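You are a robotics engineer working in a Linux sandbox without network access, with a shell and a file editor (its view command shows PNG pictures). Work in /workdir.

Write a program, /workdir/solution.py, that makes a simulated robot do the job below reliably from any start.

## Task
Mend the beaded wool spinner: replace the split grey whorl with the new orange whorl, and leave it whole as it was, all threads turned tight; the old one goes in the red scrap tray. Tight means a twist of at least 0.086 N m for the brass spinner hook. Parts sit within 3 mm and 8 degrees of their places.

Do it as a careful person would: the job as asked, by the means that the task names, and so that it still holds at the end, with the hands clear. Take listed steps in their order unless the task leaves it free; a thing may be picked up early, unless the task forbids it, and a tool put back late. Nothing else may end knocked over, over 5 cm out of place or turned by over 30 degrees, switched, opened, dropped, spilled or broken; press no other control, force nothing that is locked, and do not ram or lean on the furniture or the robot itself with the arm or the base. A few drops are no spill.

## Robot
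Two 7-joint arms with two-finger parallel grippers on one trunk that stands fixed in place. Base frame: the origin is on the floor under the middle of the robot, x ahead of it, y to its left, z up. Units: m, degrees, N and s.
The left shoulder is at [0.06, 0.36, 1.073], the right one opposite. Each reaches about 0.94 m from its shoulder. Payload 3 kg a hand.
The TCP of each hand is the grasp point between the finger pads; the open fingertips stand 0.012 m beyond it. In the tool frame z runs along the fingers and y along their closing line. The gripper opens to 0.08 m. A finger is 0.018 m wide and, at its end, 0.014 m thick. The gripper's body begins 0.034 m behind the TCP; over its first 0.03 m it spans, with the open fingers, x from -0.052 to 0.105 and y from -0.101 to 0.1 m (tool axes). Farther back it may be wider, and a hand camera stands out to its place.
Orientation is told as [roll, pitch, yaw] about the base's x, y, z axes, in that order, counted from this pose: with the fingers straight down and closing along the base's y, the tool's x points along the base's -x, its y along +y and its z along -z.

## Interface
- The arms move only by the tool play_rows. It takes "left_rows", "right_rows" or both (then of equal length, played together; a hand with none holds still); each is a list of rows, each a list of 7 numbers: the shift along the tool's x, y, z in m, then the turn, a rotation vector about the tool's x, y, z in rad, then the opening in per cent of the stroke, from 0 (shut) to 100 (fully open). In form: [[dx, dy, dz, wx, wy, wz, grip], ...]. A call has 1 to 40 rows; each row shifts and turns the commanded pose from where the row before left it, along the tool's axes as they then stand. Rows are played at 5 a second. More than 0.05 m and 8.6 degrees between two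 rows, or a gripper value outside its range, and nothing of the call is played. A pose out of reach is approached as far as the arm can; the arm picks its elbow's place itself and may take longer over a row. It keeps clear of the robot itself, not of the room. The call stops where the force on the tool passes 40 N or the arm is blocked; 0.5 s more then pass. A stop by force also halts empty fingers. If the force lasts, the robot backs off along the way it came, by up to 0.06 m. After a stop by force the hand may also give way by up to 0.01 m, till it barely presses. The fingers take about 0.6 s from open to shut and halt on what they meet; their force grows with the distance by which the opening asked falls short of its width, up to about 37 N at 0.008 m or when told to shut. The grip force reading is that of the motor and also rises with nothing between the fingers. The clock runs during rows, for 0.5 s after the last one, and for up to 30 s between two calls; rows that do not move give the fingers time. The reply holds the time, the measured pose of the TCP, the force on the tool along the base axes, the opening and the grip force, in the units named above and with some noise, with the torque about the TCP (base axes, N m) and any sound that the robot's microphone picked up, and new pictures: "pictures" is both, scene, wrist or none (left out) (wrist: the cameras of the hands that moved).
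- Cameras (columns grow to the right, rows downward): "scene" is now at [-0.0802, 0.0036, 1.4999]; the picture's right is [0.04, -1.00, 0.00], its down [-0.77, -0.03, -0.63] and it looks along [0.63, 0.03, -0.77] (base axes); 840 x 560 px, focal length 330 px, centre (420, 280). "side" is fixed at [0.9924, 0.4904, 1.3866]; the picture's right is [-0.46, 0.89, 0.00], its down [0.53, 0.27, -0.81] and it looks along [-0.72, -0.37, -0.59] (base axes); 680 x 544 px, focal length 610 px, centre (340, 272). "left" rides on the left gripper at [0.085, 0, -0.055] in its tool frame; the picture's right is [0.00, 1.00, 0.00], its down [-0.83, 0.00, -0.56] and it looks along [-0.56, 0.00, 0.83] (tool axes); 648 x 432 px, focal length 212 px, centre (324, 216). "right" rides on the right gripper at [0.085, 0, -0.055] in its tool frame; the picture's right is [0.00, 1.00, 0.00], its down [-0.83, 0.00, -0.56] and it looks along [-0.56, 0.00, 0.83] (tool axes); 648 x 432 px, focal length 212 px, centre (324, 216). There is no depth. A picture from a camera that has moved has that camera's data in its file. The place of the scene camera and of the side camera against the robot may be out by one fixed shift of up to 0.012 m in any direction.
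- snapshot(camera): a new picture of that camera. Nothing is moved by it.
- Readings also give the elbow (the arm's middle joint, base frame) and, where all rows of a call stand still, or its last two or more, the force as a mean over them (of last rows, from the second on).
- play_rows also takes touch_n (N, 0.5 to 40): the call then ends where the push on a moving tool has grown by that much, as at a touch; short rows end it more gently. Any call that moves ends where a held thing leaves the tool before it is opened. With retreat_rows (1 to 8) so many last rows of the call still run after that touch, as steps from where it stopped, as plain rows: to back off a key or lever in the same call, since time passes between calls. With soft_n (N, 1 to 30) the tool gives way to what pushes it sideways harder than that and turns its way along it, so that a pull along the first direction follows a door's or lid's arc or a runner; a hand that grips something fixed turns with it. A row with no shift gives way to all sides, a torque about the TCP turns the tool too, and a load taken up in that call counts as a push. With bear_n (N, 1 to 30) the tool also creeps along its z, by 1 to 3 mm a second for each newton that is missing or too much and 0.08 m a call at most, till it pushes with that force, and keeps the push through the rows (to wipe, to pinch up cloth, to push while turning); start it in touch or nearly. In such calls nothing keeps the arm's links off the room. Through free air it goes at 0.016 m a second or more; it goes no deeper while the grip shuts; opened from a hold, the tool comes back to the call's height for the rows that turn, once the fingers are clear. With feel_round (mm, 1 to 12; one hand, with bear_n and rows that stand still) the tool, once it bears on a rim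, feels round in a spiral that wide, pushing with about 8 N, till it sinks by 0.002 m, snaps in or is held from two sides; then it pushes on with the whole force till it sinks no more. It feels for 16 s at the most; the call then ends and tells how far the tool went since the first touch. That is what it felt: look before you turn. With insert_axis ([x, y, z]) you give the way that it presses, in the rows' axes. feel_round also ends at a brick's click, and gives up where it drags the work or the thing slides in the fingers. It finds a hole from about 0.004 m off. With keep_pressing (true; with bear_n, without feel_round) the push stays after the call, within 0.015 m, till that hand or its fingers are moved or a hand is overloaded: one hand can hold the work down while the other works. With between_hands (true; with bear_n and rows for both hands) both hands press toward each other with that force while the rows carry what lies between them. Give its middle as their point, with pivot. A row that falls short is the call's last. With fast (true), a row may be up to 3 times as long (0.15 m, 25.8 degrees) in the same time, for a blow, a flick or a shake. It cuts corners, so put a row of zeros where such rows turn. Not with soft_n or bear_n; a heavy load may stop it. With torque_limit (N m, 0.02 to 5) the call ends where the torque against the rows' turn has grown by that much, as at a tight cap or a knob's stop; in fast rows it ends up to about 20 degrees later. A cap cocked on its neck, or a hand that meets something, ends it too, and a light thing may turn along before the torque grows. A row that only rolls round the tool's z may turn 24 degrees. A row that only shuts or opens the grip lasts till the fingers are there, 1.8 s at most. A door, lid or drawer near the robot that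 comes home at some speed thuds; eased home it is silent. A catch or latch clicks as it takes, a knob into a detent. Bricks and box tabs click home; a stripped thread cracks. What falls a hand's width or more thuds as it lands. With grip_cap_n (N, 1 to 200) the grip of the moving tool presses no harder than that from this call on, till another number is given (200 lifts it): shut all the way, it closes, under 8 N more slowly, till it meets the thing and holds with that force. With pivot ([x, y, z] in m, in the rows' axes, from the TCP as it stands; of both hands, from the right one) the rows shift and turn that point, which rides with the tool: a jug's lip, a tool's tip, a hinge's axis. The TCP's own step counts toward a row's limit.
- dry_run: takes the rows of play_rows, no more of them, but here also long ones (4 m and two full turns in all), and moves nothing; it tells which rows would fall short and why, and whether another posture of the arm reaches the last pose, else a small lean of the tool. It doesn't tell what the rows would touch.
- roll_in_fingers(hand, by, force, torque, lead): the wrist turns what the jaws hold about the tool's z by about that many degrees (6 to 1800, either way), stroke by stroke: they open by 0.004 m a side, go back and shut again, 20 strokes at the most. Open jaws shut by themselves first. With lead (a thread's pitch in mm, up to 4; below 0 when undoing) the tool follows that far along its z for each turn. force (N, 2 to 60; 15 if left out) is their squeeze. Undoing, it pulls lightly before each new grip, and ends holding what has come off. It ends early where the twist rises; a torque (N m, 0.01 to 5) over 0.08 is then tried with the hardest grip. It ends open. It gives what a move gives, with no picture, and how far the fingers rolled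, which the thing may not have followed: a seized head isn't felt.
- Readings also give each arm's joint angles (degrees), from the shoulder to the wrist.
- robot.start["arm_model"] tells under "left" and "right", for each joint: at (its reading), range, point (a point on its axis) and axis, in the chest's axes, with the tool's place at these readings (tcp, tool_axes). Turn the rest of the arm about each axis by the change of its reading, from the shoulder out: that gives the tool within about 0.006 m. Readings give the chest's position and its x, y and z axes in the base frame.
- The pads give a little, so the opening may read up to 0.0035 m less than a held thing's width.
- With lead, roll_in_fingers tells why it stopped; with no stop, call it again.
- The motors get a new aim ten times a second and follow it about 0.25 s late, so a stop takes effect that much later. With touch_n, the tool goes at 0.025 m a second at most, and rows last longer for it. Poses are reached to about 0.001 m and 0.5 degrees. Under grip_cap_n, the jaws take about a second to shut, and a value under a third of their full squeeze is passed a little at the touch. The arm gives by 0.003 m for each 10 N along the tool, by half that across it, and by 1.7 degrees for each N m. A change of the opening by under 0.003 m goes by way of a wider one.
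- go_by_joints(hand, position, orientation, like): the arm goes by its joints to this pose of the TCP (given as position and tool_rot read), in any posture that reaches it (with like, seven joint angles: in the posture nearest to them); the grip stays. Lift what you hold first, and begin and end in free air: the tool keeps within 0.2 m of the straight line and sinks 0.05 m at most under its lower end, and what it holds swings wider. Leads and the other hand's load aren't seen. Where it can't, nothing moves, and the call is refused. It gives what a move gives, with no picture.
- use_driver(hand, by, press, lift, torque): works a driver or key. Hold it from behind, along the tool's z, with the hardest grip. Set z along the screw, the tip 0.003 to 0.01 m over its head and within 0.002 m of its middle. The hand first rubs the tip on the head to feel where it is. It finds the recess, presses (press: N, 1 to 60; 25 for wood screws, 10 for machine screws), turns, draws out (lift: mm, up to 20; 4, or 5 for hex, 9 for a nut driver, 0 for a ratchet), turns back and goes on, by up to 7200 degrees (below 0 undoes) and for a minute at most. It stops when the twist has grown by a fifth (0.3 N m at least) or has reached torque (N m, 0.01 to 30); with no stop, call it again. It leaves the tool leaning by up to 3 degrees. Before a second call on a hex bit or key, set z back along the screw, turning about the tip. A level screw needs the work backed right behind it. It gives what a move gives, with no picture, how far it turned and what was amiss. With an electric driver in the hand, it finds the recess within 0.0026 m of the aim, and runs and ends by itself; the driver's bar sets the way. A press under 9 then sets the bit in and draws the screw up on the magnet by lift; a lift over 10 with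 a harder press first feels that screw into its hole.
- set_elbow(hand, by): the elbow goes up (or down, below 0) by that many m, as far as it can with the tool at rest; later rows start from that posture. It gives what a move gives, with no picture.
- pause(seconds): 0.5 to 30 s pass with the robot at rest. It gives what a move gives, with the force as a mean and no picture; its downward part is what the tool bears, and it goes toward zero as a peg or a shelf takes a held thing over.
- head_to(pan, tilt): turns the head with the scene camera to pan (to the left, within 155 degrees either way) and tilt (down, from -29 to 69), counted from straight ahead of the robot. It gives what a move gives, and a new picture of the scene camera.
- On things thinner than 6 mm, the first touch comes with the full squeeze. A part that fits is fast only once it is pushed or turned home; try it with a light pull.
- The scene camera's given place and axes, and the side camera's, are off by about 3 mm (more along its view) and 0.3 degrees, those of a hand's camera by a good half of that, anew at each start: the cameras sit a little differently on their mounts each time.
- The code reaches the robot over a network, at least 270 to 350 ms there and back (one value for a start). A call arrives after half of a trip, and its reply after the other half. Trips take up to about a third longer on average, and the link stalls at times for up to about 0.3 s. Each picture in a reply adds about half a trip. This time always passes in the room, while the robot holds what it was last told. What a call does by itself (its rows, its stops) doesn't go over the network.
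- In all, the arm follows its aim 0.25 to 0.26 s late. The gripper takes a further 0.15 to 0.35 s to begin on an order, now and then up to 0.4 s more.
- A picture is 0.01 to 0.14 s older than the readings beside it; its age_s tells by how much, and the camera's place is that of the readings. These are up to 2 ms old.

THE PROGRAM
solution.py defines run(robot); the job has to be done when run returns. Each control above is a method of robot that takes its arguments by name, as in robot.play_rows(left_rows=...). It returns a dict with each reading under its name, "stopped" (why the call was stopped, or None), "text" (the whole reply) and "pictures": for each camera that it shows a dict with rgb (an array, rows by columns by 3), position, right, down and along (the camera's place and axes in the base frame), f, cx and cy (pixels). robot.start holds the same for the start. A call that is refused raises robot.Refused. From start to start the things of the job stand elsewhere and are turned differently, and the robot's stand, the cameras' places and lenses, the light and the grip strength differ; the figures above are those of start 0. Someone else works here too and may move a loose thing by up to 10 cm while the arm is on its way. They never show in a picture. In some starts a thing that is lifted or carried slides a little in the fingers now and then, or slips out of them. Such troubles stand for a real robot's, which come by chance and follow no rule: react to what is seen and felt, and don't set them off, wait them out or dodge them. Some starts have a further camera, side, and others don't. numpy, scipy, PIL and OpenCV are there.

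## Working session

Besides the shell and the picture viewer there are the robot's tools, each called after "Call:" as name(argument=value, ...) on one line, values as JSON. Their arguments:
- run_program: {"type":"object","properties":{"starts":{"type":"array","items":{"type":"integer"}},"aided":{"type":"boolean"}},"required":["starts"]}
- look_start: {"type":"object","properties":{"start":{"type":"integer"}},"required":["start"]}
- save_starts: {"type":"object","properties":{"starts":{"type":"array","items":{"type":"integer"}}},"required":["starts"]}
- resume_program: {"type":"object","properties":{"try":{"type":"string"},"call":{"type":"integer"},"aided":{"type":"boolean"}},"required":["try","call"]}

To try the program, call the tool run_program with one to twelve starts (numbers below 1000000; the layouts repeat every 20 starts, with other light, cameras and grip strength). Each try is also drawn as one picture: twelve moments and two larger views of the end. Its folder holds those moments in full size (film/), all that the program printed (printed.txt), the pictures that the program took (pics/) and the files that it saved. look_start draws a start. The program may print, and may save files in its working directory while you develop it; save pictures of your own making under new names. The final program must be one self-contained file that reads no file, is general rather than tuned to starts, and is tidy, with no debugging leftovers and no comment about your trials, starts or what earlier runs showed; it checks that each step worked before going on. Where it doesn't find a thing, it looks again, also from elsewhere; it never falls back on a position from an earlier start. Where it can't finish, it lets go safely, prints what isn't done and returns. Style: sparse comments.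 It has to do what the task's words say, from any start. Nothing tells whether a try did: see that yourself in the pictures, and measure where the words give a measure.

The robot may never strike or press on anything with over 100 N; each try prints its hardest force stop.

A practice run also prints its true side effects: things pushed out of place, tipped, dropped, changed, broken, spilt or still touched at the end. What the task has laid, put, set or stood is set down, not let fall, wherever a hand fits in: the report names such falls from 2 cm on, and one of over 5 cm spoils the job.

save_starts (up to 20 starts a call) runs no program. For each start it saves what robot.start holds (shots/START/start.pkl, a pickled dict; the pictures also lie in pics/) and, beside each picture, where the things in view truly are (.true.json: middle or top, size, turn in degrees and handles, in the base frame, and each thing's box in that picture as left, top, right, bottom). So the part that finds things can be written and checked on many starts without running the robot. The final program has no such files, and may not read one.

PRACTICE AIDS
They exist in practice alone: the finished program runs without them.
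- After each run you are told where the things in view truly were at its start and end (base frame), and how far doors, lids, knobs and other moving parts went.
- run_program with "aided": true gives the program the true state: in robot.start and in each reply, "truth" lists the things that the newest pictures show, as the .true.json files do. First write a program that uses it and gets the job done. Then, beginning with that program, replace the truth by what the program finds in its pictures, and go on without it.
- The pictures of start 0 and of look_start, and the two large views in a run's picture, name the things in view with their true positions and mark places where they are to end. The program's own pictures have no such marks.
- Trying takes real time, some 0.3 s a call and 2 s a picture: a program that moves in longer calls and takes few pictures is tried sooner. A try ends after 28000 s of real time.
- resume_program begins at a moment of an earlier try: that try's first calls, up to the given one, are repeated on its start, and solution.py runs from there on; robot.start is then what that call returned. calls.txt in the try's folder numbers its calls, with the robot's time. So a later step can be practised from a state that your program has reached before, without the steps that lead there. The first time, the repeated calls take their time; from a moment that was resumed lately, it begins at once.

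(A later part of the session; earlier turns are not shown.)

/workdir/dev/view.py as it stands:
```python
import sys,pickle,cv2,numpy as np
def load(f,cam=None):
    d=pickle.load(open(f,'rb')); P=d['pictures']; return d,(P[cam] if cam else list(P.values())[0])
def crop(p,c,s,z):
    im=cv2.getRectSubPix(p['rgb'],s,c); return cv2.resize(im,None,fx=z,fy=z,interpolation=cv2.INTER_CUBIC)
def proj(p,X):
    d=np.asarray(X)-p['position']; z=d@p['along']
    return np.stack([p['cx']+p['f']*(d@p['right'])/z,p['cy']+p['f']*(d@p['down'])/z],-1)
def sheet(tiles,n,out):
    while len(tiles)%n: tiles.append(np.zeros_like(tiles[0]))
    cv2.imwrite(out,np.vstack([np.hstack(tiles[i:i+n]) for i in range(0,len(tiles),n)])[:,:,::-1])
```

```bash
cd /workdir; cat dev/p2.py; cat dev/dbg.py; cat dev/q.py
```

```text
def tray_pose(view, centre, reach):
    """The tray's middle and turn, and how well they agree with the picture."""
    corners = [(x * (half - 0.004 * (k == 0)), y * (half - 0.004 * (k == 1)), z)
               for half, z in ((TRAY_SIDE / 2, TRAY_HEIGHT / 2), (TRAY_SIDE / 2 - 0.002, -TRAY_HEIGHT / 2))
               for x in (-1, 1) for y in (-1, 1) for k in (0, 1)]
    results = []
    for turn in range(0, 90, 3):
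        points = Rotation.from_euler('z', turn, degrees=True).apply(corners) @ across(UP).T
        shift, score = view.match([('tray', points)], Pose(centre, UP), reach)
        results.append((view.on_level(view.project(centre) + shift, centre[2]), turn, score[0]))
    return max(results, key=lambda result: result[2])


def hand_clearance(position, axes, opening, balls):
    """The least gap between balls (x, y, z, radius) and a hand that comes in along its fingers."""
    half = opening / 2
    # Middle and half width in x, the same in |y|, and the front face in z.
    blocks = np.array([(0, 0.009, half + 0.007, 0.007, 0.012), (0, 0.011, half + 0.016, 0.013, -0.008),
                       (0, 0.032, 0, 0.102, -0.034), (0.027, 0.079, 0, 0.022, -0.034),
                       (0, 0.047, 0, 0.09, -0.095)])
    x, y, z = ((balls[:, :3] - position) @ axes).T[..., None]
    outside = np.maximum([np.abs(x - blocks[:, 0]) - blocks[:, 1], np.abs(np.abs(y) - blocks[:, 2]) - blocks[:, 3],
                          z - blocks[:, 4]], 0)
    return np.min(np.linalg.norm(outside, axis=0) - balls[:, 3:])


class Arm:
    """One arm, and the pose that it was last told to take."""

    def __init__(self, robot, readings, side):
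        self.robot, self.readings, self.side = robot, readings, side
        self.sign = 1 if side == 'left' else -1
        self.shoulder = np.add(readings['chest position'], readings['arm_model'][side]['point'][0])
        self.opening = min(self.width, 0.08)
        self.take_reading(0.0)

    @property
    def position(self):
        return np.array(self.readings[self.side + '_position'])

    @property
    def axes(self):
        return Rotation.from_euler('xyz', self.readings[self.side + '_tool_rot'], degrees=True).as_matrix() @ DOWN

    @property
    def width(self):
        return self.readings[self.side + '_gripper_width']

    def take_reading(self, near_yaw):
        self.aim, self.aim_axes = self.position, self.axes
        self.yaw = near_yaw + wrap(bearing(self.aim_axes[:, 1]) - 90 - near_yaw)
        fingers = self.aim_axes[:, 2]
        self.pitch = np.degrees(np.arctan2(-fingers @ heading(self.yaw), -fingers[2]))

    def yaw_range(self, point):
        """The lowest and highest yaw that the wrist allows over this point."""
        return sorted(bearing(point - self.shoulder) + self.sign * np.array([-192, 102]))

    def wrist(self, position, axes):
        flange = position - 0.209 * axes[:, 2]
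        inward = self.shoulder - flange
        return flange + 0.088 * unit(inward - (inward @ axes[:, 2]) * axes[:, 2])

    def overreach(self, position, axes):
        return np.linalg.norm(self.wrist(position, axes) - self.shoulder) - 0.711

    def call(self, name, **arguments):
        reply = getattr(self.robot, name)(**arguments)
        self.readings.update(reply)
        return reply

    def move(self, goal, yaw=None, pitch=None, step=0.04, turn=7.5, **options):
        """Go straight to a pose; tells why the arm was stopped, if it was."""
        start = np.array([*self.aim, self.yaw, self.pitch])
        end = np.array([*goal, self.yaw if yaw is None else yaw, self.pitch if pitch is None else pitch])
        count = int(max(np.linalg.norm((end - start)[:3]) / step, span((end - start)[3:]) / turn)) + 1
        path = np.linspace(start, end, count + 1)[1:]
        for first in range(0, count, 40):
            rows, from_yaw = [], self.yaw
            for point in path[first:first + 40]:
                axes = hand_axes(*point[3:])
                rows.append([*(point[:3] - self.aim) @ self.aim_axes,
                             *Rotation.from_matrix(self.aim_axes.T @ axes).as_rotvec()])
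                self.aim, self.aim_axes, self.yaw, self.pitch = point[:3], axes, point[3], point[4]
            stopped = self.play(rows, (from_yaw + self.yaw) / 2, **options)
            if stopped:
                return stopped
        return None

    def play(self, rows, near_yaw, **options):
        rows = [[*map(float, row), float(self.opening / 0.0008)] for row in rows]
        stopped = self.call('play_rows', **{self.side + '_rows': rows}, **options)['stopped']
        if stopped or 'bear_n' in options:
            self.take_reading(near_yaw)
        return stopped

    def spin(self, by, lead=0.0, turn=24, **options):
        """Roll the upright hand, rising by the lead for each turn to the left."""
        count = int(abs(by) / turn) + 1
        self.yaw += by
        self.aim = self.aim - self.aim_axes[:, 2] * lead * by / 360
        self.aim_axes = self.aim_axes @ Rotation.from_euler('z', -by, degrees=True).as_matrix()
        row = [0, 0, -lead * by / 360 / count, 0, 0, -np.radians(by / count)]
        return self.play([row] * count, self.yaw - by / 2, **options)

    def settle(self, goal, within=0.5 * MM):
        """Close in on a point by the measured pose."""
        for gain in (0.9, 0.7, 0.6, 0.5, 0.5):
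            miss = goal - self.position
            if span(miss) < within and abs(miss[2]) < 1.4 * within:
                break
            if np.linalg.norm(miss) > 0.01:
                raise Mishap('the hand does not get to its place')
            self.move(self.aim + gain * miss)

    def jaws(self, opening, force=200):
        self.opening = opening
        self.play([[0] * 6], self.yaw, grip_cap_n=force)

    def swing(self, position, yaw, pitch, like):
        """Change to another posture through free air."""
        self.call('go_by_joints', hand=self.side, position=position.tolist(),
                  orientation=[0.0, float(pitch), float(wrap(yaw))], like=like)
        self.take_reading(yaw)


# ---- practice-only tracing
import time as _time, pickle as _pickle, functools as _ft, traceback as _tb
np.set_printoptions(suppress=True, precision=4, linewidth=220)
_S = dict(calls=0, pics=0, truth={}, job=None, t0=_time.time())
_KEY = dict(hook='brass spinner hook', pink='pink spinner bead', purple='purple spinner bead', grey='split grey whorl',
            orange='new orange whorl', tray='red scrap tray', shaft='spinner shaft', board='brown mending board')
def _fmt(x):
    if isinstance(x, Pose): return f'P({x.centre} {np.degrees(x.axis[:2]).round(1)})'
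    if isinstance(x, str): return x[:18]
    if isinstance(x, float): return f'{x:.4f}'
    if isinstance(x, (tuple, list)) and len(x) < 6: return '(' + ','.join(_fmt(a) for a in x) + ')'
    if callable(x): return getattr(x, '__name__', '?')
    return str(x)[:70]
def _truth(*names):
    return ' '.join(f"[{n} {t['centre']} y{t['yaw']} t{t['tilt']}]" for n in names for t in [_S['truth'].get(_KEY.get(n))] if t)
class _Tap:
    def __init__(s, r): s._r = r; s.start = r.start; s.Refused = r.Refused
    def __getattr__(s, name):
        def f(**k):
            r = getattr(s._r, name)(**k); _S['calls'] += 1
            if name == 'snapshot':
                _S['pics'] += 1
                j = _S['job']
                if 'truth' in r:
                    new = {t['name']: t for t in r['truth']}
                    for n, full in _KEY.items():
                        if full in new:
                            old = _S.setdefault('seen', {}).get(n); c = np.array(new[full]['centre']); _S['seen'][n] = c
                            if n == j.held:
                                w = j.worker; loc = (c - w.position) @ w.axes - (0.008 * j.grasp.axis if n == 'hook' else 0) - j.grasp.centre
                                if np.abs(loc).max() > 0.0014 or new[full]['tilt'] > 2: print(f"  !! #{_S['calls']} in hand {n} off {(loc*1e3).round(1)} tilt {new[full]['tilt']} pitch {w.pitch:.0f} w {w.width}")
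                                _S['seen'][n] = None
                            elif old is not None and np.linalg.norm(c - old) > 0.006: print(f"  !! #{_S['calls']} {n} moved {old} -> {c} tilt {new[full]['tilt']}")
                    _S['truth'] = new
                if SAVE: _pickle.dump(dict(pictures=r['pictures'], truth=r.get('truth'), fix=j.fix, mat=j.mat_colour, collar=j.collar, held=j.held, grasp=j.grasp and tuple(j.grasp),
                                  readings={a: b for a, b in {**j.readings, **r}.items() if a.startswith(('left_', 'right_'))}), open(f"q{_S['calls']:04d}.pkl", 'wb'))
            x = [l[:130] for l in r['text'].split('\n') if not l.startswith(('left_', 'right_', 'chest', 'head', 'time')) and 'joints allow' not in l]
            if name != 'snapshot' and x and not (len(x) == 1 and ('as much as was asked' in x[0] or 'amount asked' in x[0]) and QUIET):
                print(f"  !! #{_S['calls']} t{r.get('time')} {name} {x}")
            return r
        return f
def _trace(cls, name, before=False):
    g = getattr(cls, name)
    @_ft.wraps(g)
    def f(self, *a, **k):
        if before: print(f"#{_S['calls']} t{self.readings['time']} > {name}({','.join(_fmt(x) for x in a)})")
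        if name in CHECKPOINT: _pickle.dump(_state(self), open(f"state{_S['calls']:04d}.pkl", 'wb'))
        r = g(self, *a, **k); w = self.worker
        extra = ''
        if name in ('sight', 'find', 'note_grasp'): extra = _truth(a[0] if a[0] != 'pin' else 'shaft')
        if name == 'note_grasp': extra += f' grasp {self.grasp.centre*1e3} lp {self.level_pitch():.1f} w {w.width}'
        if name == 'survey': extra = str({n: p.centre[:2].round(3).tolist() for n, p in self.loose.items()}) + f' tray {_fmt(self.tray)} spots {len(self.free_spots)}'
        if name == 'calibrate': extra = f'{self.collar} fix {self.fix*1e3} mat {self.mat_colour}'
        if name == 'peck': extra = f'off {((w.position + w.axes @ (self.grasp.centre - HALF*self.grasp.axis) - a[0])*1e3).round(1)} F {self.readings[w.side+"_contact_force"]}'
        if name == 'stroke': extra = f'yaw {w.yaw:.1f} p {w.position} w {w.width} F {self.readings[w.side+"_contact_force"]} M {self.readings[w.side+"_moment"]}'
        if name == 'steady': extra = f'p {self.holder.position} w {self.holder.width} F {self.readings[self.holder.side+"_contact_force"]}'
        if not before or extra: print(f"  #{_S['calls']} {name}({','.join(_fmt(x) for x in a[:3])}) -> {_fmt(r)} {extra}")
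        return r
    setattr(cls, name, f)
def _state(j):
    d = {k: v for k, v in j.__dict__.items() if k not in ('robot', 'readings', 'worker', 'holder')}
    d['loose'] = {n: tuple(p) for n, p in j.loose.items()}; d['grasp'] = j.grasp and tuple(j.grasp)
    return d, [{k: v for k, v in a.__dict__.items() if k not in ('robot', 'readings')} for a in (j.worker, j.holder)], {k: v for k, v in j.readings.items() if k not in ('pictures', 'truth')}
def _restore(robot, blob):
    d, arms, readings = _pickle.loads(blob)
    robot.start = {**readings, **robot.start}
    j = Job(robot); j.__dict__.update(d); j.loose = {n: Pose(*p) for n, p in j.loose.items()}; j.grasp = j.grasp and Pose(*j.grasp)
    j.worker.__dict__.update(arms[0]); j.holder.__dict__.update(arms[1]); return j
SAVE, QUIET, RESUME = True, True, None
CHECKPOINT = ('unscrew', 'bring', 'tighten', 'screw_on', 'thread_on')
for _n in ('bring', 'unscrew', 'screw_on', 'tighten', 'park', 'scrap', 'thread_on', 'pick_up', 'draw_off'): _trace(Job, _n, True)
for _n in ('sight', 'survey', 'calibrate', 'note_grasp', 'peck', 'stroke', 'steady'): _trace(Job, _n)
_init = Job.__init__
def _new_init(self, robot): _init(self, robot); _S['job'] = self
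Job.__init__ = _new_init
_run = run
def run(robot):
    try:
        if RESUME: _S['calls'] = RESUME[0]; RESUME[2](_restore(_Tap(robot), RESUME[1]))
        else: _run(_Tap(robot))
    except Exception: print(_tb.format_exc()[-900:])
    print(' ' * 1500 + '\ncalls', _S['calls'], 'pics', _S['pics'], 'sim', _S['job'].readings['time'], 'real', round(_time.time() - _S['t0']))
import sys,glob,pickle; sys.path.insert(0,'dev')
import view,numpy as np,cv2
def files(d,a,b): return [f for f in sorted(glob.glob(f'runs/{d}/q*.pkl')) if a<=int(f[-8:-4])<=b]
if __name__=='__main__':
    T=[]
    for spec in sys.argv[2:]:
        d,a,b=spec.split(':')
        for f in files(d,int(a),int(b)):
            D,p=view.load(f); im=p['rgb'].copy()
            if sys.argv[1]=='c': im=view.crop(p,(324.,270.),(216,216),2)
            elif sys.argv[1]=='m': im=view.crop(p,(324.,230.),(400,320),1.2)
            cv2.putText(im,f[5:-4],(4,14),0,.45,(255,255,255),1); T.append(im)
    view.sheet(T,4 if sys.argv[1] in 'cm' else 3,'pics/v.png')
```

```bash
cd /workdir; sed -n 1,290p dev/p3.py
```

```text
class Job:
    def __init__(self, robot):
        self.robot = robot
        self.readings = dict(robot.start)
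        self.worker, self.holder = (Arm(robot, self.readings, side) for side in ('left', 'right'))
        self.fix, self.mat_colour = np.zeros(6), None
        self.collar = None
        self.stack = ['grey', 'purple', 'pink', 'hook']
        self.loose = {}
        self.tray = None
        self.free_spots = []
        self.held = self.grasp = None
        self.rest_posture = None

    # Moving

    def go(self, goal, yaw=None, pitch=None, **options):
        stopped = self.worker.move(goal, yaw, pitch, **options)
        self.check_hold()
        if stopped:
            raise Mishap(f'the hand was stopped ({stopped})')

    def touch(self, goal, force, step):
        """Move the working hand until it meets something; tells whether it did."""
        stopped = self.worker.move(goal, step=step, touch_n=force)
        self.check_hold()
        return bool(stopped)

    def check_hold(self):
        if self.held and self.worker.width < RADIUS[self.held]:
            self.held = None
            raise Mishap('it is no longer in the fingers')

    def rise(self):
        """Back out along the fingers to the height that clears the spindle."""
        arm = self.worker
        lack = self.collar[2] + HOVER - arm.aim[2]
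        if lack > 3 * MM:
            back = UP if span(arm.aim - self.collar) < 0.02 else -arm.aim_axes[:, 2]
            self.go(arm.aim + back * lack / back[2], step=0.025)

    def travel(self, goal, yaw, pitch=0.0):
        """Go over everything to a pose, coming in along the fingers."""
        back = -hand_axes(yaw, pitch)[:, 2]
        lack = max(self.collar[2] + HOVER - goal[2], 0)
        self.rise()
        self.go(goal + back * lack / back[2], yaw, pitch)
        if lack:
            self.go(goal, touch_n=8)

    def obstacles(self, leave_out):
        column = [(z, 0.005) for z in np.arange(MAT, SEAT['pin'] - 0.004, 0.004)]
        column += [(MAT, 0.023), (MAT + 0.015, 0.019), (MAT + 0.03, 0.014), (-0.004, 0.01)]
        balls = [(*self.collar + z * UP, radius) for z, radius in column]
        parts = {name: Pose(self.collar + SEAT[name] * UP, UP) for name in self.stack} | self.loose
        for name, pose in parts.items():
            if name in leave_out:
                continue
            ring = [(RADIUS[name] - 0.009) * heading(angle) for angle in range(0, 360, 20)]
            wire = [z * UP for z in (0.008, 0.016, 0.022)] if name == 'hook' else []
            balls += [(*pose.centre + point @ across(pose.axis), 0.009) for point in ring + wire]
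        if self.tray and 'tray' not in leave_out:
            centre, turn = self.tray
            balls += [(*centre + 0.043 * heading(side) + along * heading(side + 90) + 0.008 * UP, 0.003)
                      for side in turn + np.arange(0, 360, 90) for along in np.linspace(-0.043, 0.043, 14)]
        return np.array(balls)

    def plan(self, point, offset, opening, leave_out, pitches, facing=None, every=10):
        """The yaw and pitch that bring a point of the hand to a place with the most room, and that room."""
        arm, balls = self.worker, self.obstacles(leave_out)
        low, high = arm.yaw_range(point)
        yaws = np.arange(low if facing is None else low + (facing - low) % every, high, every)
        tip = self.collar + SEAT['pin'] * UP
        choices = []
        for pitch in pitches:
            for yaw in yaws:
                axes = hand_axes(yaw, pitch)
                position = point - axes @ offset
                if arm.overreach(position, axes) > 0:
                    continue
                wrist = arm.wrist(position, axes)
                room = min(hand_clearance(position, axes, opening, balls),
                           max(wrist[2] - tip[2] - 0.048, span(wrist - tip) - 0.12))
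                merit = min(room, 0.011) + 0.05 * min(room, 0.03) - 3e-4 * abs(pitch) - 4e-6 * abs(yaw - arm.yaw)
                choices.append((merit, yaw, pitch, room))
        return max(choices)[1:] if choices else (None, None, -1.0)

    # Looking

    def look(self, arm=None):
        arm = arm or self.worker
        return View(arm.call('snapshot', camera=arm.side)['pictures'][arm.side], self.fix, self.mat_colour)

    def find_spindle(self):
        views = [View(picture) for picture in self.readings['pictures'].values()]
        bead = find_beads(views)
        for pan, ahead, yaw in ((0, 0.4, 0), (30, 0.55, 60), (-30, 0.55, -60)):
            if bead is not None:
                break
            for arm in (self.worker, self.holder):
                arm.move([ahead, arm.sign * 0.25, 1.2], yaw, 0)
                views.append(self.look(arm))
            views.append(View(self.worker.call('head_to', pan=pan, tilt=45)['pictures']['scene']))
            bead = find_beads(views)
        if bead is None:
            raise Unfinished('the spinner was not found')
        self.collar = bead - SEAT['purple'] * UP
        far = [arm.overreach(bead + 0.03 * UP, DOWN) for arm in (self.worker, self.holder)]
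        if far[0] > max(far[1], -0.02):
            self.worker, self.holder = self.holder, self.worker
        self.holder.move(self.rest_place(), 0, 0)

    def calibrate(self):
        """Measure the spindle from all round; that also shows how the camera sits on the hand."""
        arm, model = self.worker, stack_model(self.stack)
        outward = bearing(self.collar - arm.shoulder)
        self.travel(self.collar + 0.13 * UP, outward + arm.sign * 50)
        views = []
        for turn, pitch in ((50, 0), (0, -20), (-30, 0), (-90, 22), (-90, -20), (-120, 0), (-185, 0)):
            goal, yaw = self.collar + 0.088 * UP, outward + arm.sign * turn
            if arm.overreach(goal, hand_axes(yaw, pitch)) < 0.005:
                self.go(goal, yaw, pitch)
                views.append(self.look())
        pose = Pose(self.collar, UP)
        for _ in range(2):
            matches = [view.match(model, pose, 40) for view in views]
            good = [(view, shift) for view, (shift, scores) in zip(views, matches) if scores.mean() > 0.35]
            if len(good) < 4:
                raise Mishap('the spinner is not where it was seen')
            pose, share, self.fix = fit(*zip(*good), model, pose, (0.02, 0.02, 0.02, 0.01), calibrate=True)
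        if share < 0.35:
            raise Mishap('the spinner is not seen clearly')
        self.collar = pose.centre
        ring = self.collar + MAT * UP + lathe([(45, 0), (55, 0), (65, 0)])[None]
        colours = np.vstack([view.sample(view.rgb, ring)[0] for view in views])
        self.mat_colour = np.median(colours[colours.max(1) > 0], axis=0)

    def survey(self, yaw=None, shift=np.zeros(3)):
        """Look down on the board from two places, and note the loose parts, the tray and the free spots."""
        arm = self.worker
        yaw = np.clip(arm.yaw if yaw is None else yaw, *arm.yaw_range(self.collar) + np.array([15, -15]))
        views = []
        for side in (-0.07, 0.07):
            goal = self.collar + shift + 0.16 * UP - 0.045 * heading(yaw) + side * heading(yaw + 90)
            goal -= heading(bearing(goal - arm.shoulder)) * max(arm.overreach(goal, DOWN) + 0.02, 0)
            self.travel(goal, yaw)
            views.append(self.look())
        level = self.collar[2] + MAT
        self.loose = {}
        for name in ('grey', 'orange', 'purple', 'pink', 'hook'):
            if name not in self.stack and name != self.held:
                pose = self.spot(views, name, level + HALF)
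                if pose:
                    self.loose[name] = pose
        trays = [tray_pose(view, view.on_level(pixel, level + TRAY_HEIGHT / 2), 12)
                 for view in views for pixel, _ in view.blobs('tray', 400)[:2]]
        trays = [tray for tray in trays if tray[2] > 0.4 and span(tray[0] - self.collar) < 0.45]
        self.tray = max(trays, key=lambda tray: tray[2])[:2] if trays else None
        self.map_mat(views)

    def spot(self, views, name, level):
        """The likeliest place of a part that lies on the table."""
        found = []
        for view in views:
            for pixel, area in view.blobs(name, 12)[:25]:
                pose = Pose(view.on_level(pixel, level), UP)
                size = area / max(cv2.contourArea(view.hull(pose.centre + SHAPE[name])), 1)
                if 0.035 < span(pose.centre - self.collar) < 0.5 and 0.3 < size < 1.8:
                    scores = [other.match([(name, SHAPE[name])], pose, 7)[1][0] for other in views]
                    found.append((sum(scores), max(scores), len(found), pose))
        _, score, _, pose = max(found, default=(0, 0, 0, None))
        return pose if score > 0.4 else None

    def map_mat(self, views):
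        cell = 0.002
        steps = np.arange(-0.2, 0.2, cell)
        grid = self.collar + np.stack([*np.meshgrid(steps, steps), np.full((len(steps),) * 2, MAT)], -1)
        bare = np.uint8(np.max([view.sample(np.float32(cv2.medianBlur(view.mask('mat'), 3)), grid) for view in views], 0) > 0.5)
        _, patches = cv2.connectedComponents(bare, connectivity=4)
        near = patches[(span(grid - self.collar) < 0.07) & (bare > 0)]
        room = cell * cv2.distanceTransform(np.uint8(patches == np.bincount(near, minlength=2)[1:].argmax() + 1), cv2.DIST_L2, 5)
        merit = np.minimum(room - 0.008, span(grid - self.collar) - 0.068)[::3, ::3].ravel()
        order = np.argsort(-merit)[:np.sum(merit > 0.006)]
        self.free_spots = list(grid[::3, ::3].reshape(-1, 3)[order])

    def sight(self, name, yaw=None, pitch=0.0):
        """Measure the pin or the spindle's top part from two sides; None where it is not there."""
        arm = self.worker
        low, high = arm.yaw_range(self.collar)
        yaw = np.clip(arm.yaw if yaw is None else yaw, low, high)
        pose = Pose(self.collar + SEAT[name] * UP, UP)
        views = []
        for turn in (yaw + (80 if yaw < (low + high) / 2 else -80), yaw):
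            self.travel(self.collar + HOVER * UP + (0.02 if self.held else -0.01) * heading(turn), turn, pitch)
            views.append(self.look())
        pose = measure(views, name, pose, (0.02, 0.02, 0.0003 if name == 'pin' else 0.005, 0.01), reach=40)
        if pose:
            # The shaft can lean a little in its foot; anything more is a shift of the board.
            off = (pose.centre - self.collar) * [1, 1, 0]
            self.collar = self.collar + off * max(1 - 0.003 / max(span(off), 1e-6), 0)
        return pose

    def find(self, name):
        """Look for a part: where it ought to be, then on the spindle and further round the table."""
        low, high = self.worker.yaw_range(self.collar)
        further = [(yaw, 0.08 * heading(yaw)) for yaw in np.linspace(low + 20, high - 20, 4)]
        for place in ['spindle'] * (name in self.stack) + [(None, np.zeros(3)), 'spindle'] + further:
            if name in self.stack:
                self.stack.remove(name)
            if place == 'spindle':
                pose = self.sight(name)
                if pose and span(pose.centre - self.collar) < 0.006 and pose.centre[2] > self.collar[2]:
                    self.stack.append(name)
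                    return pose
            else:
                self.survey(*place)
                if name in self.loose:
                    return self.loose[name]
        raise Unfinished(f'the {TITLE[name]} was not found')

    # Handling

    def close_on(self, name, pose):
        arm = self.worker
        arm.jaws(0)
        if abs(arm.width + 0.001 - 2 * RADIUS[name]) > 0.004:
            raise Mishap('the fingers did not close on it')
        self.note_grasp(name, pose)

    def note_grasp(self, name, pose):
        arm = self.worker
        pose = measure([self.look()], name, pose, (0.003, 0.003, 0.0002, 0.003)) or pose
        self.held = name
        self.grasp = Pose((pose.centre - arm.position) @ arm.axes * [1, 0, 1], unit(pose.axis @ arm.axes * [1, 0, 1]))
        self.loose.pop(name, None)

    def draw_off(self, name, pose):
        """Lift the top part off the spindle."""
        arm = self.worker
        arm.jaws(2 * RADIUS[name] + 0.014)
        goal = pose.centre + DEPTH[name] * UP
        self.travel(goal + 0.002 * UP, arm.yaw)
        arm.settle(goal)
        self.close_on(name, pose)
        if self.touch(arm.aim + (self.collar[2] + SEAT['pin'] + 0.012 - pose.centre[2]) * UP, 8, 0.004):
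            self.let_go()
            raise Mishap('it does not come off the pin')
        self.stack.remove(name)

    def pick_up(self, name, pose):
        """Take a part from the table, measuring it on the way in."""
        arm = self.worker
        offset, opening = DEPTH[name] * UP, 2 * RADIUS[name] + 0.014
        arm.jaws(opening)
        yaw, pitch, room = self.plan(pose.centre, offset, opening, [name], (0, -6, -12, -18, 10, 20))
        if room < 0.002:
            raise Mishap('there is no room for the hand')
        axes = hand_axes(yaw, pitch)
        self.travel(pose.centre - axes @ (offset + 0.11 * UP), yaw, pitch)
        views = []
        for distance in (0.03, 0.002):
            views.append(self.look())
            pose = measure(views, name, pose, (0.01, 0.01, 0.004, 0.05 if RADIUS[name] > 0.02 else 0.003), reach=14)
            if pose is None:
                raise Mishap('it is no longer where it was seen')
            self.go(pose.centre - axes @ (offset + distance * UP), touch_n=6)
        views.append(self.look())
        pose = measure(views, name, pose, (0.003, 0.003, 0.003, 0.05 if RADIUS[name] > 0.02 else 0.003), reach=6)
        if pose is None:
            raise Mishap('it is no longer where it was seen')
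        arm.settle(pose.centre - axes @ offset)
        self.close_on(name, pose)
        self.go(arm.aim + 0.006 * UP, step=0.003)

    def level_pitch(self):
        """The hand's pitch at which the held part is upright."""
        return float(np.degrees(np.arctan2(self.grasp.axis[0], -self.grasp.axis[2])))

    def let_go(self, gap=0.01):
        self.held = None
        self.worker.jaws(min(self.worker.width + gap, 0.08))

    def set_down(self, centre, gap=0.01):
        """Lower the held part from just over its place until it rests, and let go."""
        arm = self.worker
        goal = centre - arm.aim_axes @ self.grasp.centre
        if not self.touch(goal + 0.008 * UP, 3, 0.01):
            arm.settle(goal + 0.008 * UP, MM)
```

```bash
cd /workdir; sed -n 290,545p dev/p3.py; cat dev/view.py dev/t4.py
```

```text
            arm.settle(goal + 0.008 * UP, MM)
            if not self.touch(arm.aim - 0.025 * UP, 2, 0.0008):
                raise Mishap('there is nothing under it')
        if arm.position[2] > goal[2] + 0.008:
            raise Mishap('something is in the way')
        self.let_go(gap)
        self.go(arm.aim - 0.02 * arm.aim_axes[:, 2], step=0.008)

    def park(self):
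        """Stand the held part on a free spot of the mat."""
        name, pitch = self.held, float(np.clip(self.level_pitch(), -18, 35))
        for _ in range(2):
            for spot in self.free_spots[:150:3]:
                centre = spot + HALF * UP
                yaw, _, room = self.plan(centre, self.grasp.centre, 2 * RADIUS[name] + 0.014, [name], [pitch])
                if room > 0.007:
                    self.travel(centre - hand_axes(yaw, pitch) @ (self.grasp.centre + 0.06 * UP), yaw, pitch)
                    view = self.look()
                    if view.sample(np.float32(view.mask('mat')), spot + lathe([(4, 0), (12, 0)])[None]).mean() > 0.6:
                        return self.set_down(centre)
                    break
            self.survey()
        raise Mishap('there is no free spot for it')

    def scrap(self):
        """Lay the held whorl in the tray, with the fingers toward two of its corners."""
        for _ in range(4):
            if self.tray is None:
                self.survey(self.worker.yaw + (120 if self.worker.yaw < np.mean(self.worker.yaw_range(self.collar)) else -120))
                continue
            centre, turn = self.tray
            level = self.level_pitch()
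            yaw, pitch, room = self.plan(centre, self.grasp.centre, 0.06, ['tray', self.held],
                                         level + np.array([0, -6, 6, -12, 12, -18, 18]), facing=turn + 45, every=90)
            if room < 0.002:
                raise Mishap('there is no room for the hand at the tray')
            self.travel(centre - hand_axes(yaw, pitch) @ (self.grasp.centre + 0.13 * UP), yaw, pitch)
            seen, seen_turn, score = tray_pose(self.look(), centre, 60)
            self.tray = (seen, seen_turn) if score > 0.4 else None
            if self.tray and span(seen - centre) < 0.008 and abs(wrap(4 * (seen_turn - turn))) < 4 * 10:
                self.go(seen - hand_axes(yaw, pitch) @ (self.grasp.centre + 0.05 * UP), yaw + wrap(4 * (seen_turn - turn)) / 4)
                return self.set_down(seen, gap=0.008)
        raise Mishap('the tray was not found')

    def find_pin(self):
        arm = self.worker
        pitch = self.level_pitch()
        low, high = arm.yaw_range(self.collar)
        yaws = [yaw for yaw in np.arange(low, high, 10)
                if arm.overreach(self.collar + 0.06 * UP, hand_axes(yaw, pitch)) < 0.005]
        pin = self.sight('pin', min(yaws or [arm.yaw], key=lambda yaw: abs(yaw - arm.yaw)), pitch)
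        if pin is None:
            raise Mishap('the pin is not seen')
        return pin.centre

    def peck(self, tip, depth):
        """Lower the held part gently over the pin; tells how far under its tip the part's foot got."""
        arm = self.worker
        foot = self.grasp.centre - HALF * self.grasp.axis
        goal = tip + 0.002 * UP - arm.aim_axes @ foot
        self.touch(goal + MM * UP, 3, 0.01)
        arm.settle(goal, 0.4 * MM)
        self.touch(arm.aim - (depth + 0.002) * UP, 2.5, 0.0005)
        return tip[2] - (arm.position + arm.axes @ foot)[2]

    def thread_on(self):
        """Put the held part over the pin and take it down to its seat."""
        arm, name = self.worker, self.held
        for _ in range(2):
            tip = self.find_pin()
            for offset in SEARCH:
                if self.peck(tip + hand_axes(arm.yaw) @ offset, 0.007) > 0.004:
                    seat = self.collar[2] + SEAT[name] - (arm.axes @ self.grasp.centre)[2]
                    self.touch(arm.aim + (seat + 0.003 - arm.aim[2]) * UP, 5, 0.003)
                    self.touch(arm.aim - 0.01 * UP, 3, 0.0008)
                    self.let_go()
                    self.stack.append(name)
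                    return
                self.go(arm.aim + 0.003 * UP)
        self.park()
        raise Mishap('it does not go over the pin')

    def bring(self, name, put, arrived):
        """Take a part from wherever it is and put it somewhere, until it is seen to be there."""
        for _ in range(14):
            try:
                if not self.held:
                    pose = self.find(name)
                    if arrived(name, pose):
                        return
                    (self.draw_off if name in self.stack else self.pick_up)(name, pose)
                put()
            except Mishap as mishap:
                print(f'{TITLE[name]}: {mishap}; trying again')
                self.recover()
        raise Unfinished(f'the {TITLE[name]} could not be put in its place')

    def recover(self):
        if not self.held:
            self.worker.jaws(min(max(self.worker.width + 0.01, 0.034), 0.08))
        self.withdraw_holder()

    def is_off(self, name, pose):
        return name not in self.stack

    def is_scrapped(self, name, pose):
        return name in self.loose and self.tray is not None and span(pose.centre - self.tray[0]) < 0.021

    def is_seated(self, name, pose):
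        return name in self.stack and abs(pose.centre[2] - self.collar[2] - SEAT[name]) < 0.002

    # Steadying the shaft and turning the hook

    def rest_place(self):
        return np.array([0.35, self.holder.sign * 0.33, 1.15])

    def holder_yaw(self):
        return bearing(self.collar - self.holder.shoulder) + self.holder.sign * (180 - 38)

    def steady(self, by_collar):
        """Grip the shaft from the side: by its collar against a firm twist, or lower down, out of the way."""
        arm, yaw = self.holder, self.holder_yaw()
        height, pitch, short, width = (-0.012, 96, 0.002, 0.0185) if by_collar else (-0.033, 90, 0, 0.0078)
        goal = self.collar + height * UP + short * heading(yaw)
        arm.jaws(0.04)
        if self.rest_posture is None:
            self.rest_posture = list(self.readings[arm.side + '_joint angles'])
            arm.swing(self.collar + 0.2 * heading(yaw) + 0.09 * UP, yaw, 90, SIDE_POSTURE)
            arm.move(goal + 0.05 * heading(yaw), yaw, pitch, step=0.03)
        if arm.move(goal, yaw, pitch, step=0.01, touch_n=8):
            raise Mishap('the steadying hand met something')
        arm.settle(goal)
        arm.jaws(0)
        if abs(arm.width - width) > 0.005:
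            raise Mishap('the steadying hand missed the shaft')

    def withdraw_holder(self):
        arm = self.holder
        if self.rest_posture is not None:
            arm.jaws(0.04)
            arm.move(arm.aim + 0.05 * heading(arm.yaw), step=0.02)
            arm.move(self.collar + 0.2 * heading(arm.yaw) + 0.09 * UP, pitch=90)
            arm.swing(self.rest_place(), 0, 0, self.rest_posture)
            self.rest_posture = None

    def stroke(self, centre, start, by, force, **options):
        """Grip the hook anew and turn it along its thread; above 0 undoes it."""
        arm = self.worker
        arm.jaws(HOOK_OPENING)
        if abs(arm.pitch) > 0.3:
            arm.move(centre + DEPTH['hook'] * UP, pitch=0)
        arm.spin(start - arm.yaw)
        arm.settle(centre + DEPTH['hook'] * UP, 0.7 * MM)
        arm.jaws(0, force)
        if abs(arm.width + 0.001 - 2 * RADIUS['hook']) > 0.004:
            raise Mishap('the fingers did not close on it')
        return arm.spin(by, PITCH, **options)

    def reach_hook(self, yaw):
        """Measure the hook and come down round it."""
        self.worker.jaws(HOOK_OPENING)
        pose = self.sight('hook', yaw)
        if pose is None:
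            raise Mishap('it is not on the spindle')
        self.travel(pose.centre + (DEPTH['hook'] + 0.001) * UP, yaw)
        return pose.centre

    def unscrew(self):
        arm, middle = self.worker, self.holder_yaw()
        low, high = arm.yaw_range(self.collar)
        self.travel(self.collar + HOVER * UP, middle)
        self.steady(by_collar=True)
        centre = self.reach_hook(middle - 45)
        self.stroke(centre, middle - 45, 90, 200, turn=6)
        arm.jaws(HOOK_OPENING)
        arm.spin(-45)
        self.steady(by_collar=False)
        centre = self.reach_hook(low)
        for turns in 0.25 + 0.8 * np.arange(1, 13):
            self.stroke(centre, low, 288, 20)
            centre = centre + 0.8 * PITCH * UP
            if turns > 6.3:
                arm.jaws(0)
                self.note_grasp('hook', Pose(centre, UP))
                before = arm.aim
                if not self.touch(before + 0.01 * UP, 5, 0.001):
                    self.stack.remove('hook')
                    return self.withdraw_holder()
                self.held = None
                arm.move(before)
        raise Unfinished('the hook does not come off')

    def screw_on(self):
        """Start the held hook on the thread and run it down."""
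        arm = self.worker
        low, high = arm.yaw_range(self.collar)
        self.travel(self.collar + HOVER * UP, self.holder_yaw())
        self.steady(by_collar=False)
        pin = self.sight('pin', high, self.level_pitch())
        if pin is None:
            raise Mishap('the pin is not seen')
        rim = self.peck(pin.centre + 0.003 * heading(arm.yaw + 90), 0.004)
        for offset in SEARCH:
            self.go(arm.aim + 0.003 * UP)
            if self.peck(pin.centre + hand_axes(arm.yaw) @ offset, 0.005) > rim + 0.0008:
                break
        else:
            raise Mishap('it does not go over the pin')
        arm.spin(-288, PITCH, turn=12, torque_limit=0.08)
        centre = arm.position + arm.axes @ self.grasp.centre
        self.held = None
        self.stack.append('hook')
        for _ in range(3):
            for _ in range(3):
                self.stroke(centre, high, -288, 20)
                centre = centre - min(0.8 * PITCH, centre[2] - self.collar[2] - SEAT['hook']) * UP
            centre = self.reach_hook(high)
            if centre[2] < self.collar[2] + SEAT['hook'] + 0.0005:
                break

    def tighten(self):
        arm, middle = self.worker, self.holder_yaw()
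        self.travel(self.collar + HOVER * UP, middle)
        self.steady(by_collar=True)
        centre = self.reach_hook(middle + 45)
        for _ in range(14):
            stopped = self.stroke(centre, middle + 45, -90, 200, turn=2.4, torque_limit=TIGHT)
            if stopped and middle + 45 - arm.yaw < 20:
                break
        else:
            raise Unfinished('the hook does not get tight')
        arm.jaws(HOOK_OPENING)
        self.rise()
        self.withdraw_holder()

    def mend(self):
        self.find_spindle()
        self.calibrate()
        self.find('orange')
        self.unscrew()
        for name in ('hook', 'pink', 'purple'):
            self.bring(name, self.park, self.is_off)
        self.bring('grey', self.scrap, self.is_scrapped)
        for name in ('orange', 'purple', 'pink'):
            self.bring(name, self.thread_on, self.is_seated)
        self.bring('hook', self.screw_on, self.is_seated)
        self.tighten()


def run(robot):
    Job(robot).mend()
import sys,pickle,cv2,numpy as np
def load(f,cam=None):
    d=pickle.load(open(f,'rb')); P=d['pictures']; return d,(P[cam] if cam else list(P.values())[0])
def crop(p,c,s,z):
    im=cv2.getRectSubPix(p['rgb'],s,c); return cv2.resize(im,None,fx=z,fy=z,interpolation=cv2.INTER_CUBIC)
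def proj(p,X):
    d=np.asarray(X)-p['position']; z=d@p['along']
    return np.stack([p['cx']+p['f']*(d@p['right'])/z,p['cy']+p['f']*(d@p['down'])/z],-1)
def sheet(tiles,n,out):
    while len(tiles)%n: tiles.append(np.zeros_like(tiles[0]))
    cv2.imwrite(out,np.vstack([np.hstack(tiles[i:i+n]) for i in range(0,len(tiles),n)])[:,:,::-1])
import sys,glob,time; sys.path.insert(0,'dev')
from p1 import *; import view, pickle, json
np.set_printoptions(suppress=True,precision=2,linewidth=200)
COL=dict(grey=(160,160,160),purple=(160,60,255),pink=(255,150,200),hook=(255,230,0),orange=(255,130,0),tray=(255,0,0),mat=(120,70,30))
def lab(v):
    im=np.zeros(v.rgb.shape,np.uint8)
    for n,c in COL.items(): im[v.mask(n)>0]=c
    return im
if __name__=='__main__':
  T=[]
  for d in sorted(glob.glob('runs/016_*')):
    D=[view.load(f'{d}/v{k}.pkl') for k in range(9)]
    c=np.array([t for t in D[3][0]['truth'] if 'pink' in t['name']][0]['centre'])-[0,0,0.035]
    M=stack_model(['grey','purple','pink','hook']); s=''
    for k in range(9):
        v=View(D[k][1]); sh,sc=v.match(M,Pose(c,UP),30)
        ch=np.log((v.rgb[..., [0, 2]] + 4) / (v.rgb[..., [1]] + 4))
        s+=f' {np.median(ch[-25:],axis=(0,1))}'
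        if sc.min()<0.42 and k not in (0,6) and len(T)<8: print(d,k,sc); T+=[v.rgb.astype(np.uint8),lab(v)]
    print(d[-7:],s)
  view.sheet(T,2,'pics/v.png')
```

```bash
cd /workdir; ls runs/018_start32 | head -80 | tr '\n' ' '; grep -n "scrap\|tray" runs/018_start32/printed.txt | cut -c1-260 | head -20; tail -5 runs/018_start32/printed.txt | cut -c1-200; nproc; free -g
```

```text
calls.txt film film.png pics printed.txt q0004.pkl q0006.pkl q0008.pkl q0010.pkl q0012.pkl q0014.pkl q0016.pkl q0019.pkl q0021.pkl q0030.pkl q0032.pkl q0049.pkl q0051.pkl q0095.pkl q0104.pkl q0112.pkl q0114.pkl q0116.pkl q0118.pkl q0124.pkl q0129.pkl q0136.pkl q0138.pkl q0140.pkl q0142.pkl q0149.pkl q0154.pkl q0161.pkl q0163.pkl q0165.pkl q0167.pkl q0173.pkl solution.py state0021.pkl state0100.pkl state0114.pkl state0138.pkl state0163.pkl 2:  #21 survey(None,[0. 0. 0.]) -> None {'orange': [0.517, -0.106]} tray ([ 0.6116 -0.1455  0.7583],39) spots 312
22:  #114 survey(None,[0. 0. 0.]) -> None {'orange': [0.524, -0.1], 'hook': [0.737, -0.021]} tray ([ 0.61   -0.146   0.7583],39) spots 228
28:  #138 survey(None,[0. 0. 0.]) -> None {'orange': [0.524, -0.101], 'pink': [0.679, 0.042], 'hook': [0.738, -0.02]} tray ([ 0.6116 -0.1465  0.7583],39) spots 249
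34:  #163 survey(None,[0. 0. 0.]) -> None {'orange': [0.523, -0.101], 'purple': [0.721, 0.016], 'pink': [0.675, 0.044], 'hook': [0.738, -0.02]} tray ([ 0.6101 -0.1484  0.7583],39) spots 204
35:#163 t305.1 > bring(grey,scrap,is_scrapped)
39:#174 t326.8 > scrap()
40:split grey whorl: there is no room for the hand at the tray; trying again
41:#174 t326.8 > scrap()
42:split grey whorl: there is no room for the hand at the tray; trying again
43:#174 t326.8 > scrap()
44:split grey whorl: there is no room for the hand at the tray; trying again
45:#174 t326.8 > scrap()
46:split grey whorl: there is no room for the hand at the tray; trying again
47:#174 t326.8 > scrap()
48:split grey whorl: there is no room for the hand at the tray; trying again
49:#174 t326.8 > scrap()
50:split grey whorl: there is no room for the hand at the tray; trying again
51:#174 t326.8 > scrap()
52:split grey whorl: there is no room for the hand at the tray; trying again
53:#174 t326.8 > scrap()
    raise Unfinished(f'the {TITLE[name]} could not be put in its place')
<run_path>.Unfinished: the split grey whorl could not be put in its place

                                                                                                                                                                                                        
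calls 174 pics 32 sim 326.8 real 345
2
               total        used        free      shared  buff/cache   available
Mem:               3           0           3           0           0           3
Swap:              0           0           0
```

```bash
cd /workdir; cat runs/018_start27/printed.txt | cut -c1-230 | grep -v "stroke\|peck" | head -90
```

```text
  #16 calibrate() -> None [ 0.6738 -0.0299  0.8632] fix [ 0.4858 -1.0102 -1.4806 -1.3532 -1.0478  1.3487] mat [99.3496 77.6875 57.1875]
  #21 survey(None,[0. 0. 0.]) -> None {'orange': [0.598, -0.014]} tray ([0.7665 0.0195 0.7592],45) spots 334
#21 t30.9 > unscrew()
  #30 steady() -> None p [ 0.6729 -0.0321  0.8509] w 0.0179 F [-0.4, 0.0, 0.8]
  #35 sight(hook,-158.7172) -> P([ 0.6747 -0.0303  0.9123] [0.1 0.1]) [hook [0.674, -0.03, 0.92] y-135.0 t0]
  #48 steady() -> None p [ 0.6735 -0.03    0.8304] w 0.0077 F [0.9, -1.2, 0.3]
  #54 sight(hook,-224.4296) -> P([ 0.6742 -0.0301  0.9125] [0. 0.]) [hook [0.673, -0.03, 0.92] y-45.0 t0]
  !! #97 hook moved [ 0.673 -0.03   0.92 ] -> [ 0.674 -0.029  0.927] tilt 0
  #97 note_grasp(hook,P([ 0.6742 -0.0301  0.9189] [0. 0.])) -> None [hook [0.674, -0.029, 0.927] y94.0 t0] grasp [-1.8132 -0.      6.9582] lp 0.3 w 0.0166
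#102 t191.9 > bring(hook,park,is_off)
#102 t191.9 > park()
  #116 survey(None,[0. 0. 0.]) -> None {'orange': [0.601, -0.01], 'hook': [0.636, -0.13]} tray ([0.7694 0.021  0.7592],51) spots 327
#116 t217.7 > bring(pink,park,is_off)
  #120 sight(pink) -> P([ 0.6749 -0.0307  0.8984] [-0.  0.]) [pink [0.674, -0.03, 0.898] y-137.0 t0]
#120 t224.8 > draw_off(pink,P([ 0.6749 -0.0307  0.8984] [-0.  0.]))
  #130 note_grasp(pink,P([ 0.6749 -0.0307  0.8984] [-0.  0.])) -> None [pink [0.675, -0.031, 0.898] y-138.0 t0] grasp [ 0.7949 -0.      6.9095] lp 0.0 w 0.0174
#131 t239.8 > park()
  #144 survey(None,[0. 0. 0.]) -> None {'orange': [0.601, -0.01], 'pink': [0.587, -0.079], 'hook': [0.635, -0.13]} tray ([0.7692 0.0228 0.7592],48) spots 294
#144 t264.9 > bring(purple,park,is_off)
  #148 sight(purple) -> P([ 0.674  -0.0294  0.8837] [-0. -0.]) [purple [0.673, -0.029, 0.884] y-138.0 t0]
#148 t272.8 > draw_off(purple,P([ 0.674  -0.0294  0.8837] [-0. -0.]))
  #154 note_grasp(purple,P([ 0.674  -0.0294  0.8837] [-0. -0.])) -> None [purple [0.674, -0.03, 0.884] y-138.0 t0] grasp [-0.4552 -0.      7.3018] lp 0.0 w 0.0173
#155 t285.1 > park()
  !! #159 in hand purple off [ 1.4 -0.2  0.2] tilt 1 pitch 0 w 0.0173
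  #169 survey(None,[0. 0. 0.]) -> None {'orange': [0.6, -0.013], 'purple': [0.702, 0.071], 'pink': [0.588, -0.079], 'hook': [0.636, -0.129]} tray ([0.7668 0.021  0.7592],45) spots 183
#169 t313.8 > bring(grey,scrap,is_scrapped)
  #173 sight(grey) -> P([ 0.6733 -0.0296  0.87  ] [ 0.1 -0. ]) [grey [0.673, -0.029, 0.87] y-138.0 t0]
#173 t320.9 > draw_off(grey,P([ 0.6733 -0.0296  0.87  ] [ 0.1 -0. ]))
  #179 note_grasp(grey,P([ 0.6733 -0.0296  0.87  ] [ 0.1 -0. ])) -> None [grey [0.673, -0.029, 0.87] y-138.0 t0] grasp [0.2486 0.     8.7325] lp 0.1 w 0.0524
#180 t335.1 > scrap()
  #194 survey(None,[0. 0. 0.]) -> None {'grey': [0.773, 0.019], 'orange': [0.601, -0.014], 'purple': [0.698, 0.071], 'pink': [0.588, -0.079], 'hook': [0.636, -0.13]} tray ([0.7646 0.0215 0.7592],45) spots 225
#194 t359.5 > bring(orange,thread_on,is_seated)
  #198 survey(None,[0. 0. 0.]) -> None {'grey': [0.774, 0.017], 'orange': [0.6, -0.013], 'purple': [0.702, 0.072], 'pink': [0.588, -0.079], 'hook': [0.636, -0.13]} tray ([0.7645 0.0208 0.7592],45) spots 224
#198 t364.6 > pick_up(orange,P([ 0.6003 -0.0133  0.7552] [0. 0.]))
  #210 note_grasp(orange,P([ 0.6019 -0.0116  0.7567] [0.8 3.4])) -> None [orange [0.602, -0.012, 0.755] y56.0 t0] grasp [-1.5316  0.      8.8079] lp -7.9 w 0.0519
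#211 t386.7 > thread_on()
  !! #214 in hand orange off [ 3.  -0.4  6.3] tilt 4 pitch -8 w 0.0516
  !! #216 in hand orange off [ 2.7 -0.1  5.9] tilt 3 pitch -8 w 0.0516
  #216 sight(pin,25.5704,-7.9111) -> P([ 0.6741 -0.03    0.9119] [-0.  0.]) [shaft [0.673, -0.03, 0.83] y-138.0 t0]
  #230 sight(orange) -> P([ 0.6724 -0.0316  0.8707] [-0.1 -0.1]) [orange [0.672, -0.032, 0.87] y59.0 t1]
#230 t422.4 > bring(purple,thread_on,is_seated)
  #234 survey(None,[0. 0. 0.]) -> None {'grey': [0.781, 0.025], 'purple': [0.7, 0.077], 'pink': [0.588, -0.079], 'hook': [0.636, -0.13]} tray None spots 262
#234 t426.6 > pick_up(purple,P([0.7005 0.0766 0.7552] [0. 0.]))
  #247 note_grasp(purple,P([0.7022 0.0706 0.7554] [ 0. -0.])) -> None [purple [0.702, 0.071, 0.755] y107.0 t0] grasp [-0.2521  0.      6.9608] lp 0.3 w 0.0171
#248 t450.8 > thread_on()
  !! #251 in hand purple off [-0.3 -0.4  1.1] tilt 4 pitch 0 w 0.0171
  !! #253 in hand purple off [ 0.3 -0.2  1.5] tilt 4 pitch 0 w 0.0171
  #253 sight(pin,-84.4296,0.2969) -> P([ 0.6715 -0.0321  0.9123] [ 0. -0.]) [shaft [0.672, -0.031, 0.83] y-138.0 t1]
  #265 sight(purple) -> P([ 0.672  -0.0326  0.884 ] [-0. -0.]) [purple [0.671, -0.032, 0.884] y110.0 t2]
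#265 t483.1 > bring(pink,thread_on,is_seated)
  #269 survey(None,[0. 0. 0.]) -> None {'grey': [0.765, 0.02], 'pink': [0.587, -0.08], 'hook': [0.636, -0.129]} tray ([0.7665 0.0223 0.7592],45) spots 257
#269 t487.3 > pick_up(pink,P([ 0.5869 -0.0796  0.7552] [0. 0.]))
  #282 note_grasp(pink,P([ 0.5876 -0.0797  0.7558] [0. 0.])) -> None [pink [0.587, -0.079, 0.755] y-138.0 t0] grasp [ 0.6437 -0.      7.0925] lp -0.2 w 0.0172
#283 t511.1 > thread_on()
  !! #286 in hand pink off [0.4 0.2 1.4] tilt 0 pitch -0 w 0.0172
  #288 sight(pin,5.5520,-0.2017) -> P([ 0.671  -0.0327  0.9121] [-0.  0.]) [shaft [0.672, -0.031, 0.83] y-138.0 t2]
  #299 sight(pink) -> P([ 0.6724 -0.0331  0.8981] [-0. -0.]) [pink [0.672, -0.033, 0.898] y-141.0 t2]
#299 t541.9 > bring(hook,screw_on,is_seated)
  #303 survey(None,[0. 0. 0.]) -> None {'hook': [0.636, -0.13]} tray ([0.768  0.0225 0.7592],48) spots 334
#303 t546.0 > pick_up(hook,P([ 0.6361 -0.1299  0.7552] [0. 0.]))
  #318 note_grasp(hook,P([ 0.6361 -0.1299  0.7558] [ 0. -0.])) -> None [hook [0.636, -0.13, 0.763] y78.0 t0] grasp [-0.6202 -0.      7.1453] lp 0.1 w 0.0168
#319 t570.4 > screw_on()
  #326 steady() -> None p [ 0.6729 -0.0308  0.8303] w 0.0078 F [0.2, -0.5, -0.3]
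  #330 sight(pin,69.5000,0.1100) -> P([ 0.6727 -0.0335  0.9121] [ 0. -0.]) [shaft [0.673, -0.031, 0.83] y-138.0 t1]
brass hook: it does not go over the pin; trying again
#396 t682.9 > screw_on()
  #405 steady() -> None p [ 0.6733 -0.0307  0.8302] w 0.0077 F [-0.2, 0.7, 0.4]
  !! #407 in hand hook off [1.6 0.2 1.4] tilt 1 pitch 0 w 0.0169
  #409 sight(pin,69.5000,0.1100) -> P([ 0.6734 -0.0326  0.9121] [ 0. -0.]) [shaft [0.673, -0.032, 0.83] y-138.0 t0]
  #442 sight(hook,69.5000) -> P([ 0.6727 -0.0333  0.9154] [-0.  -0.1]) [hook [0.672, -0.033, 0.923] y32.0 t1]
  #464 sight(hook,69.5000) -> P([ 0.6727 -0.0334  0.9127] [-0. -0.]) [hook [0.672, -0.033, 0.92] y-111.0 t1]
  #488 sight(hook,69.5000) -> P([ 0.6727 -0.0334  0.9123] [-0. -0.]) [hook [0.672, -0.033, 0.92] y-136.0 t0]
  #495 sight(hook) -> P([ 0.673  -0.0334  0.9121] [-0.  0.]) [hook [0.672, -0.033, 0.92] y-136.0 t0]
#495 t885.0 > tighten()
  #500 steady() -> None p [ 0.6725 -0.0323  0.8507] w 0.0183 F [0.1, 0.0, 0.3]
  #505 sight(hook,-68.7391) -> P([ 0.6731 -0.0316  0.9123] [0. 0.]) [hook [0.672, -0.032, 0.92] y-136.0 t0]
                                                                                                                                                                                                                                      
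calls 518 pics 85 sim 923.9 real 1057
```

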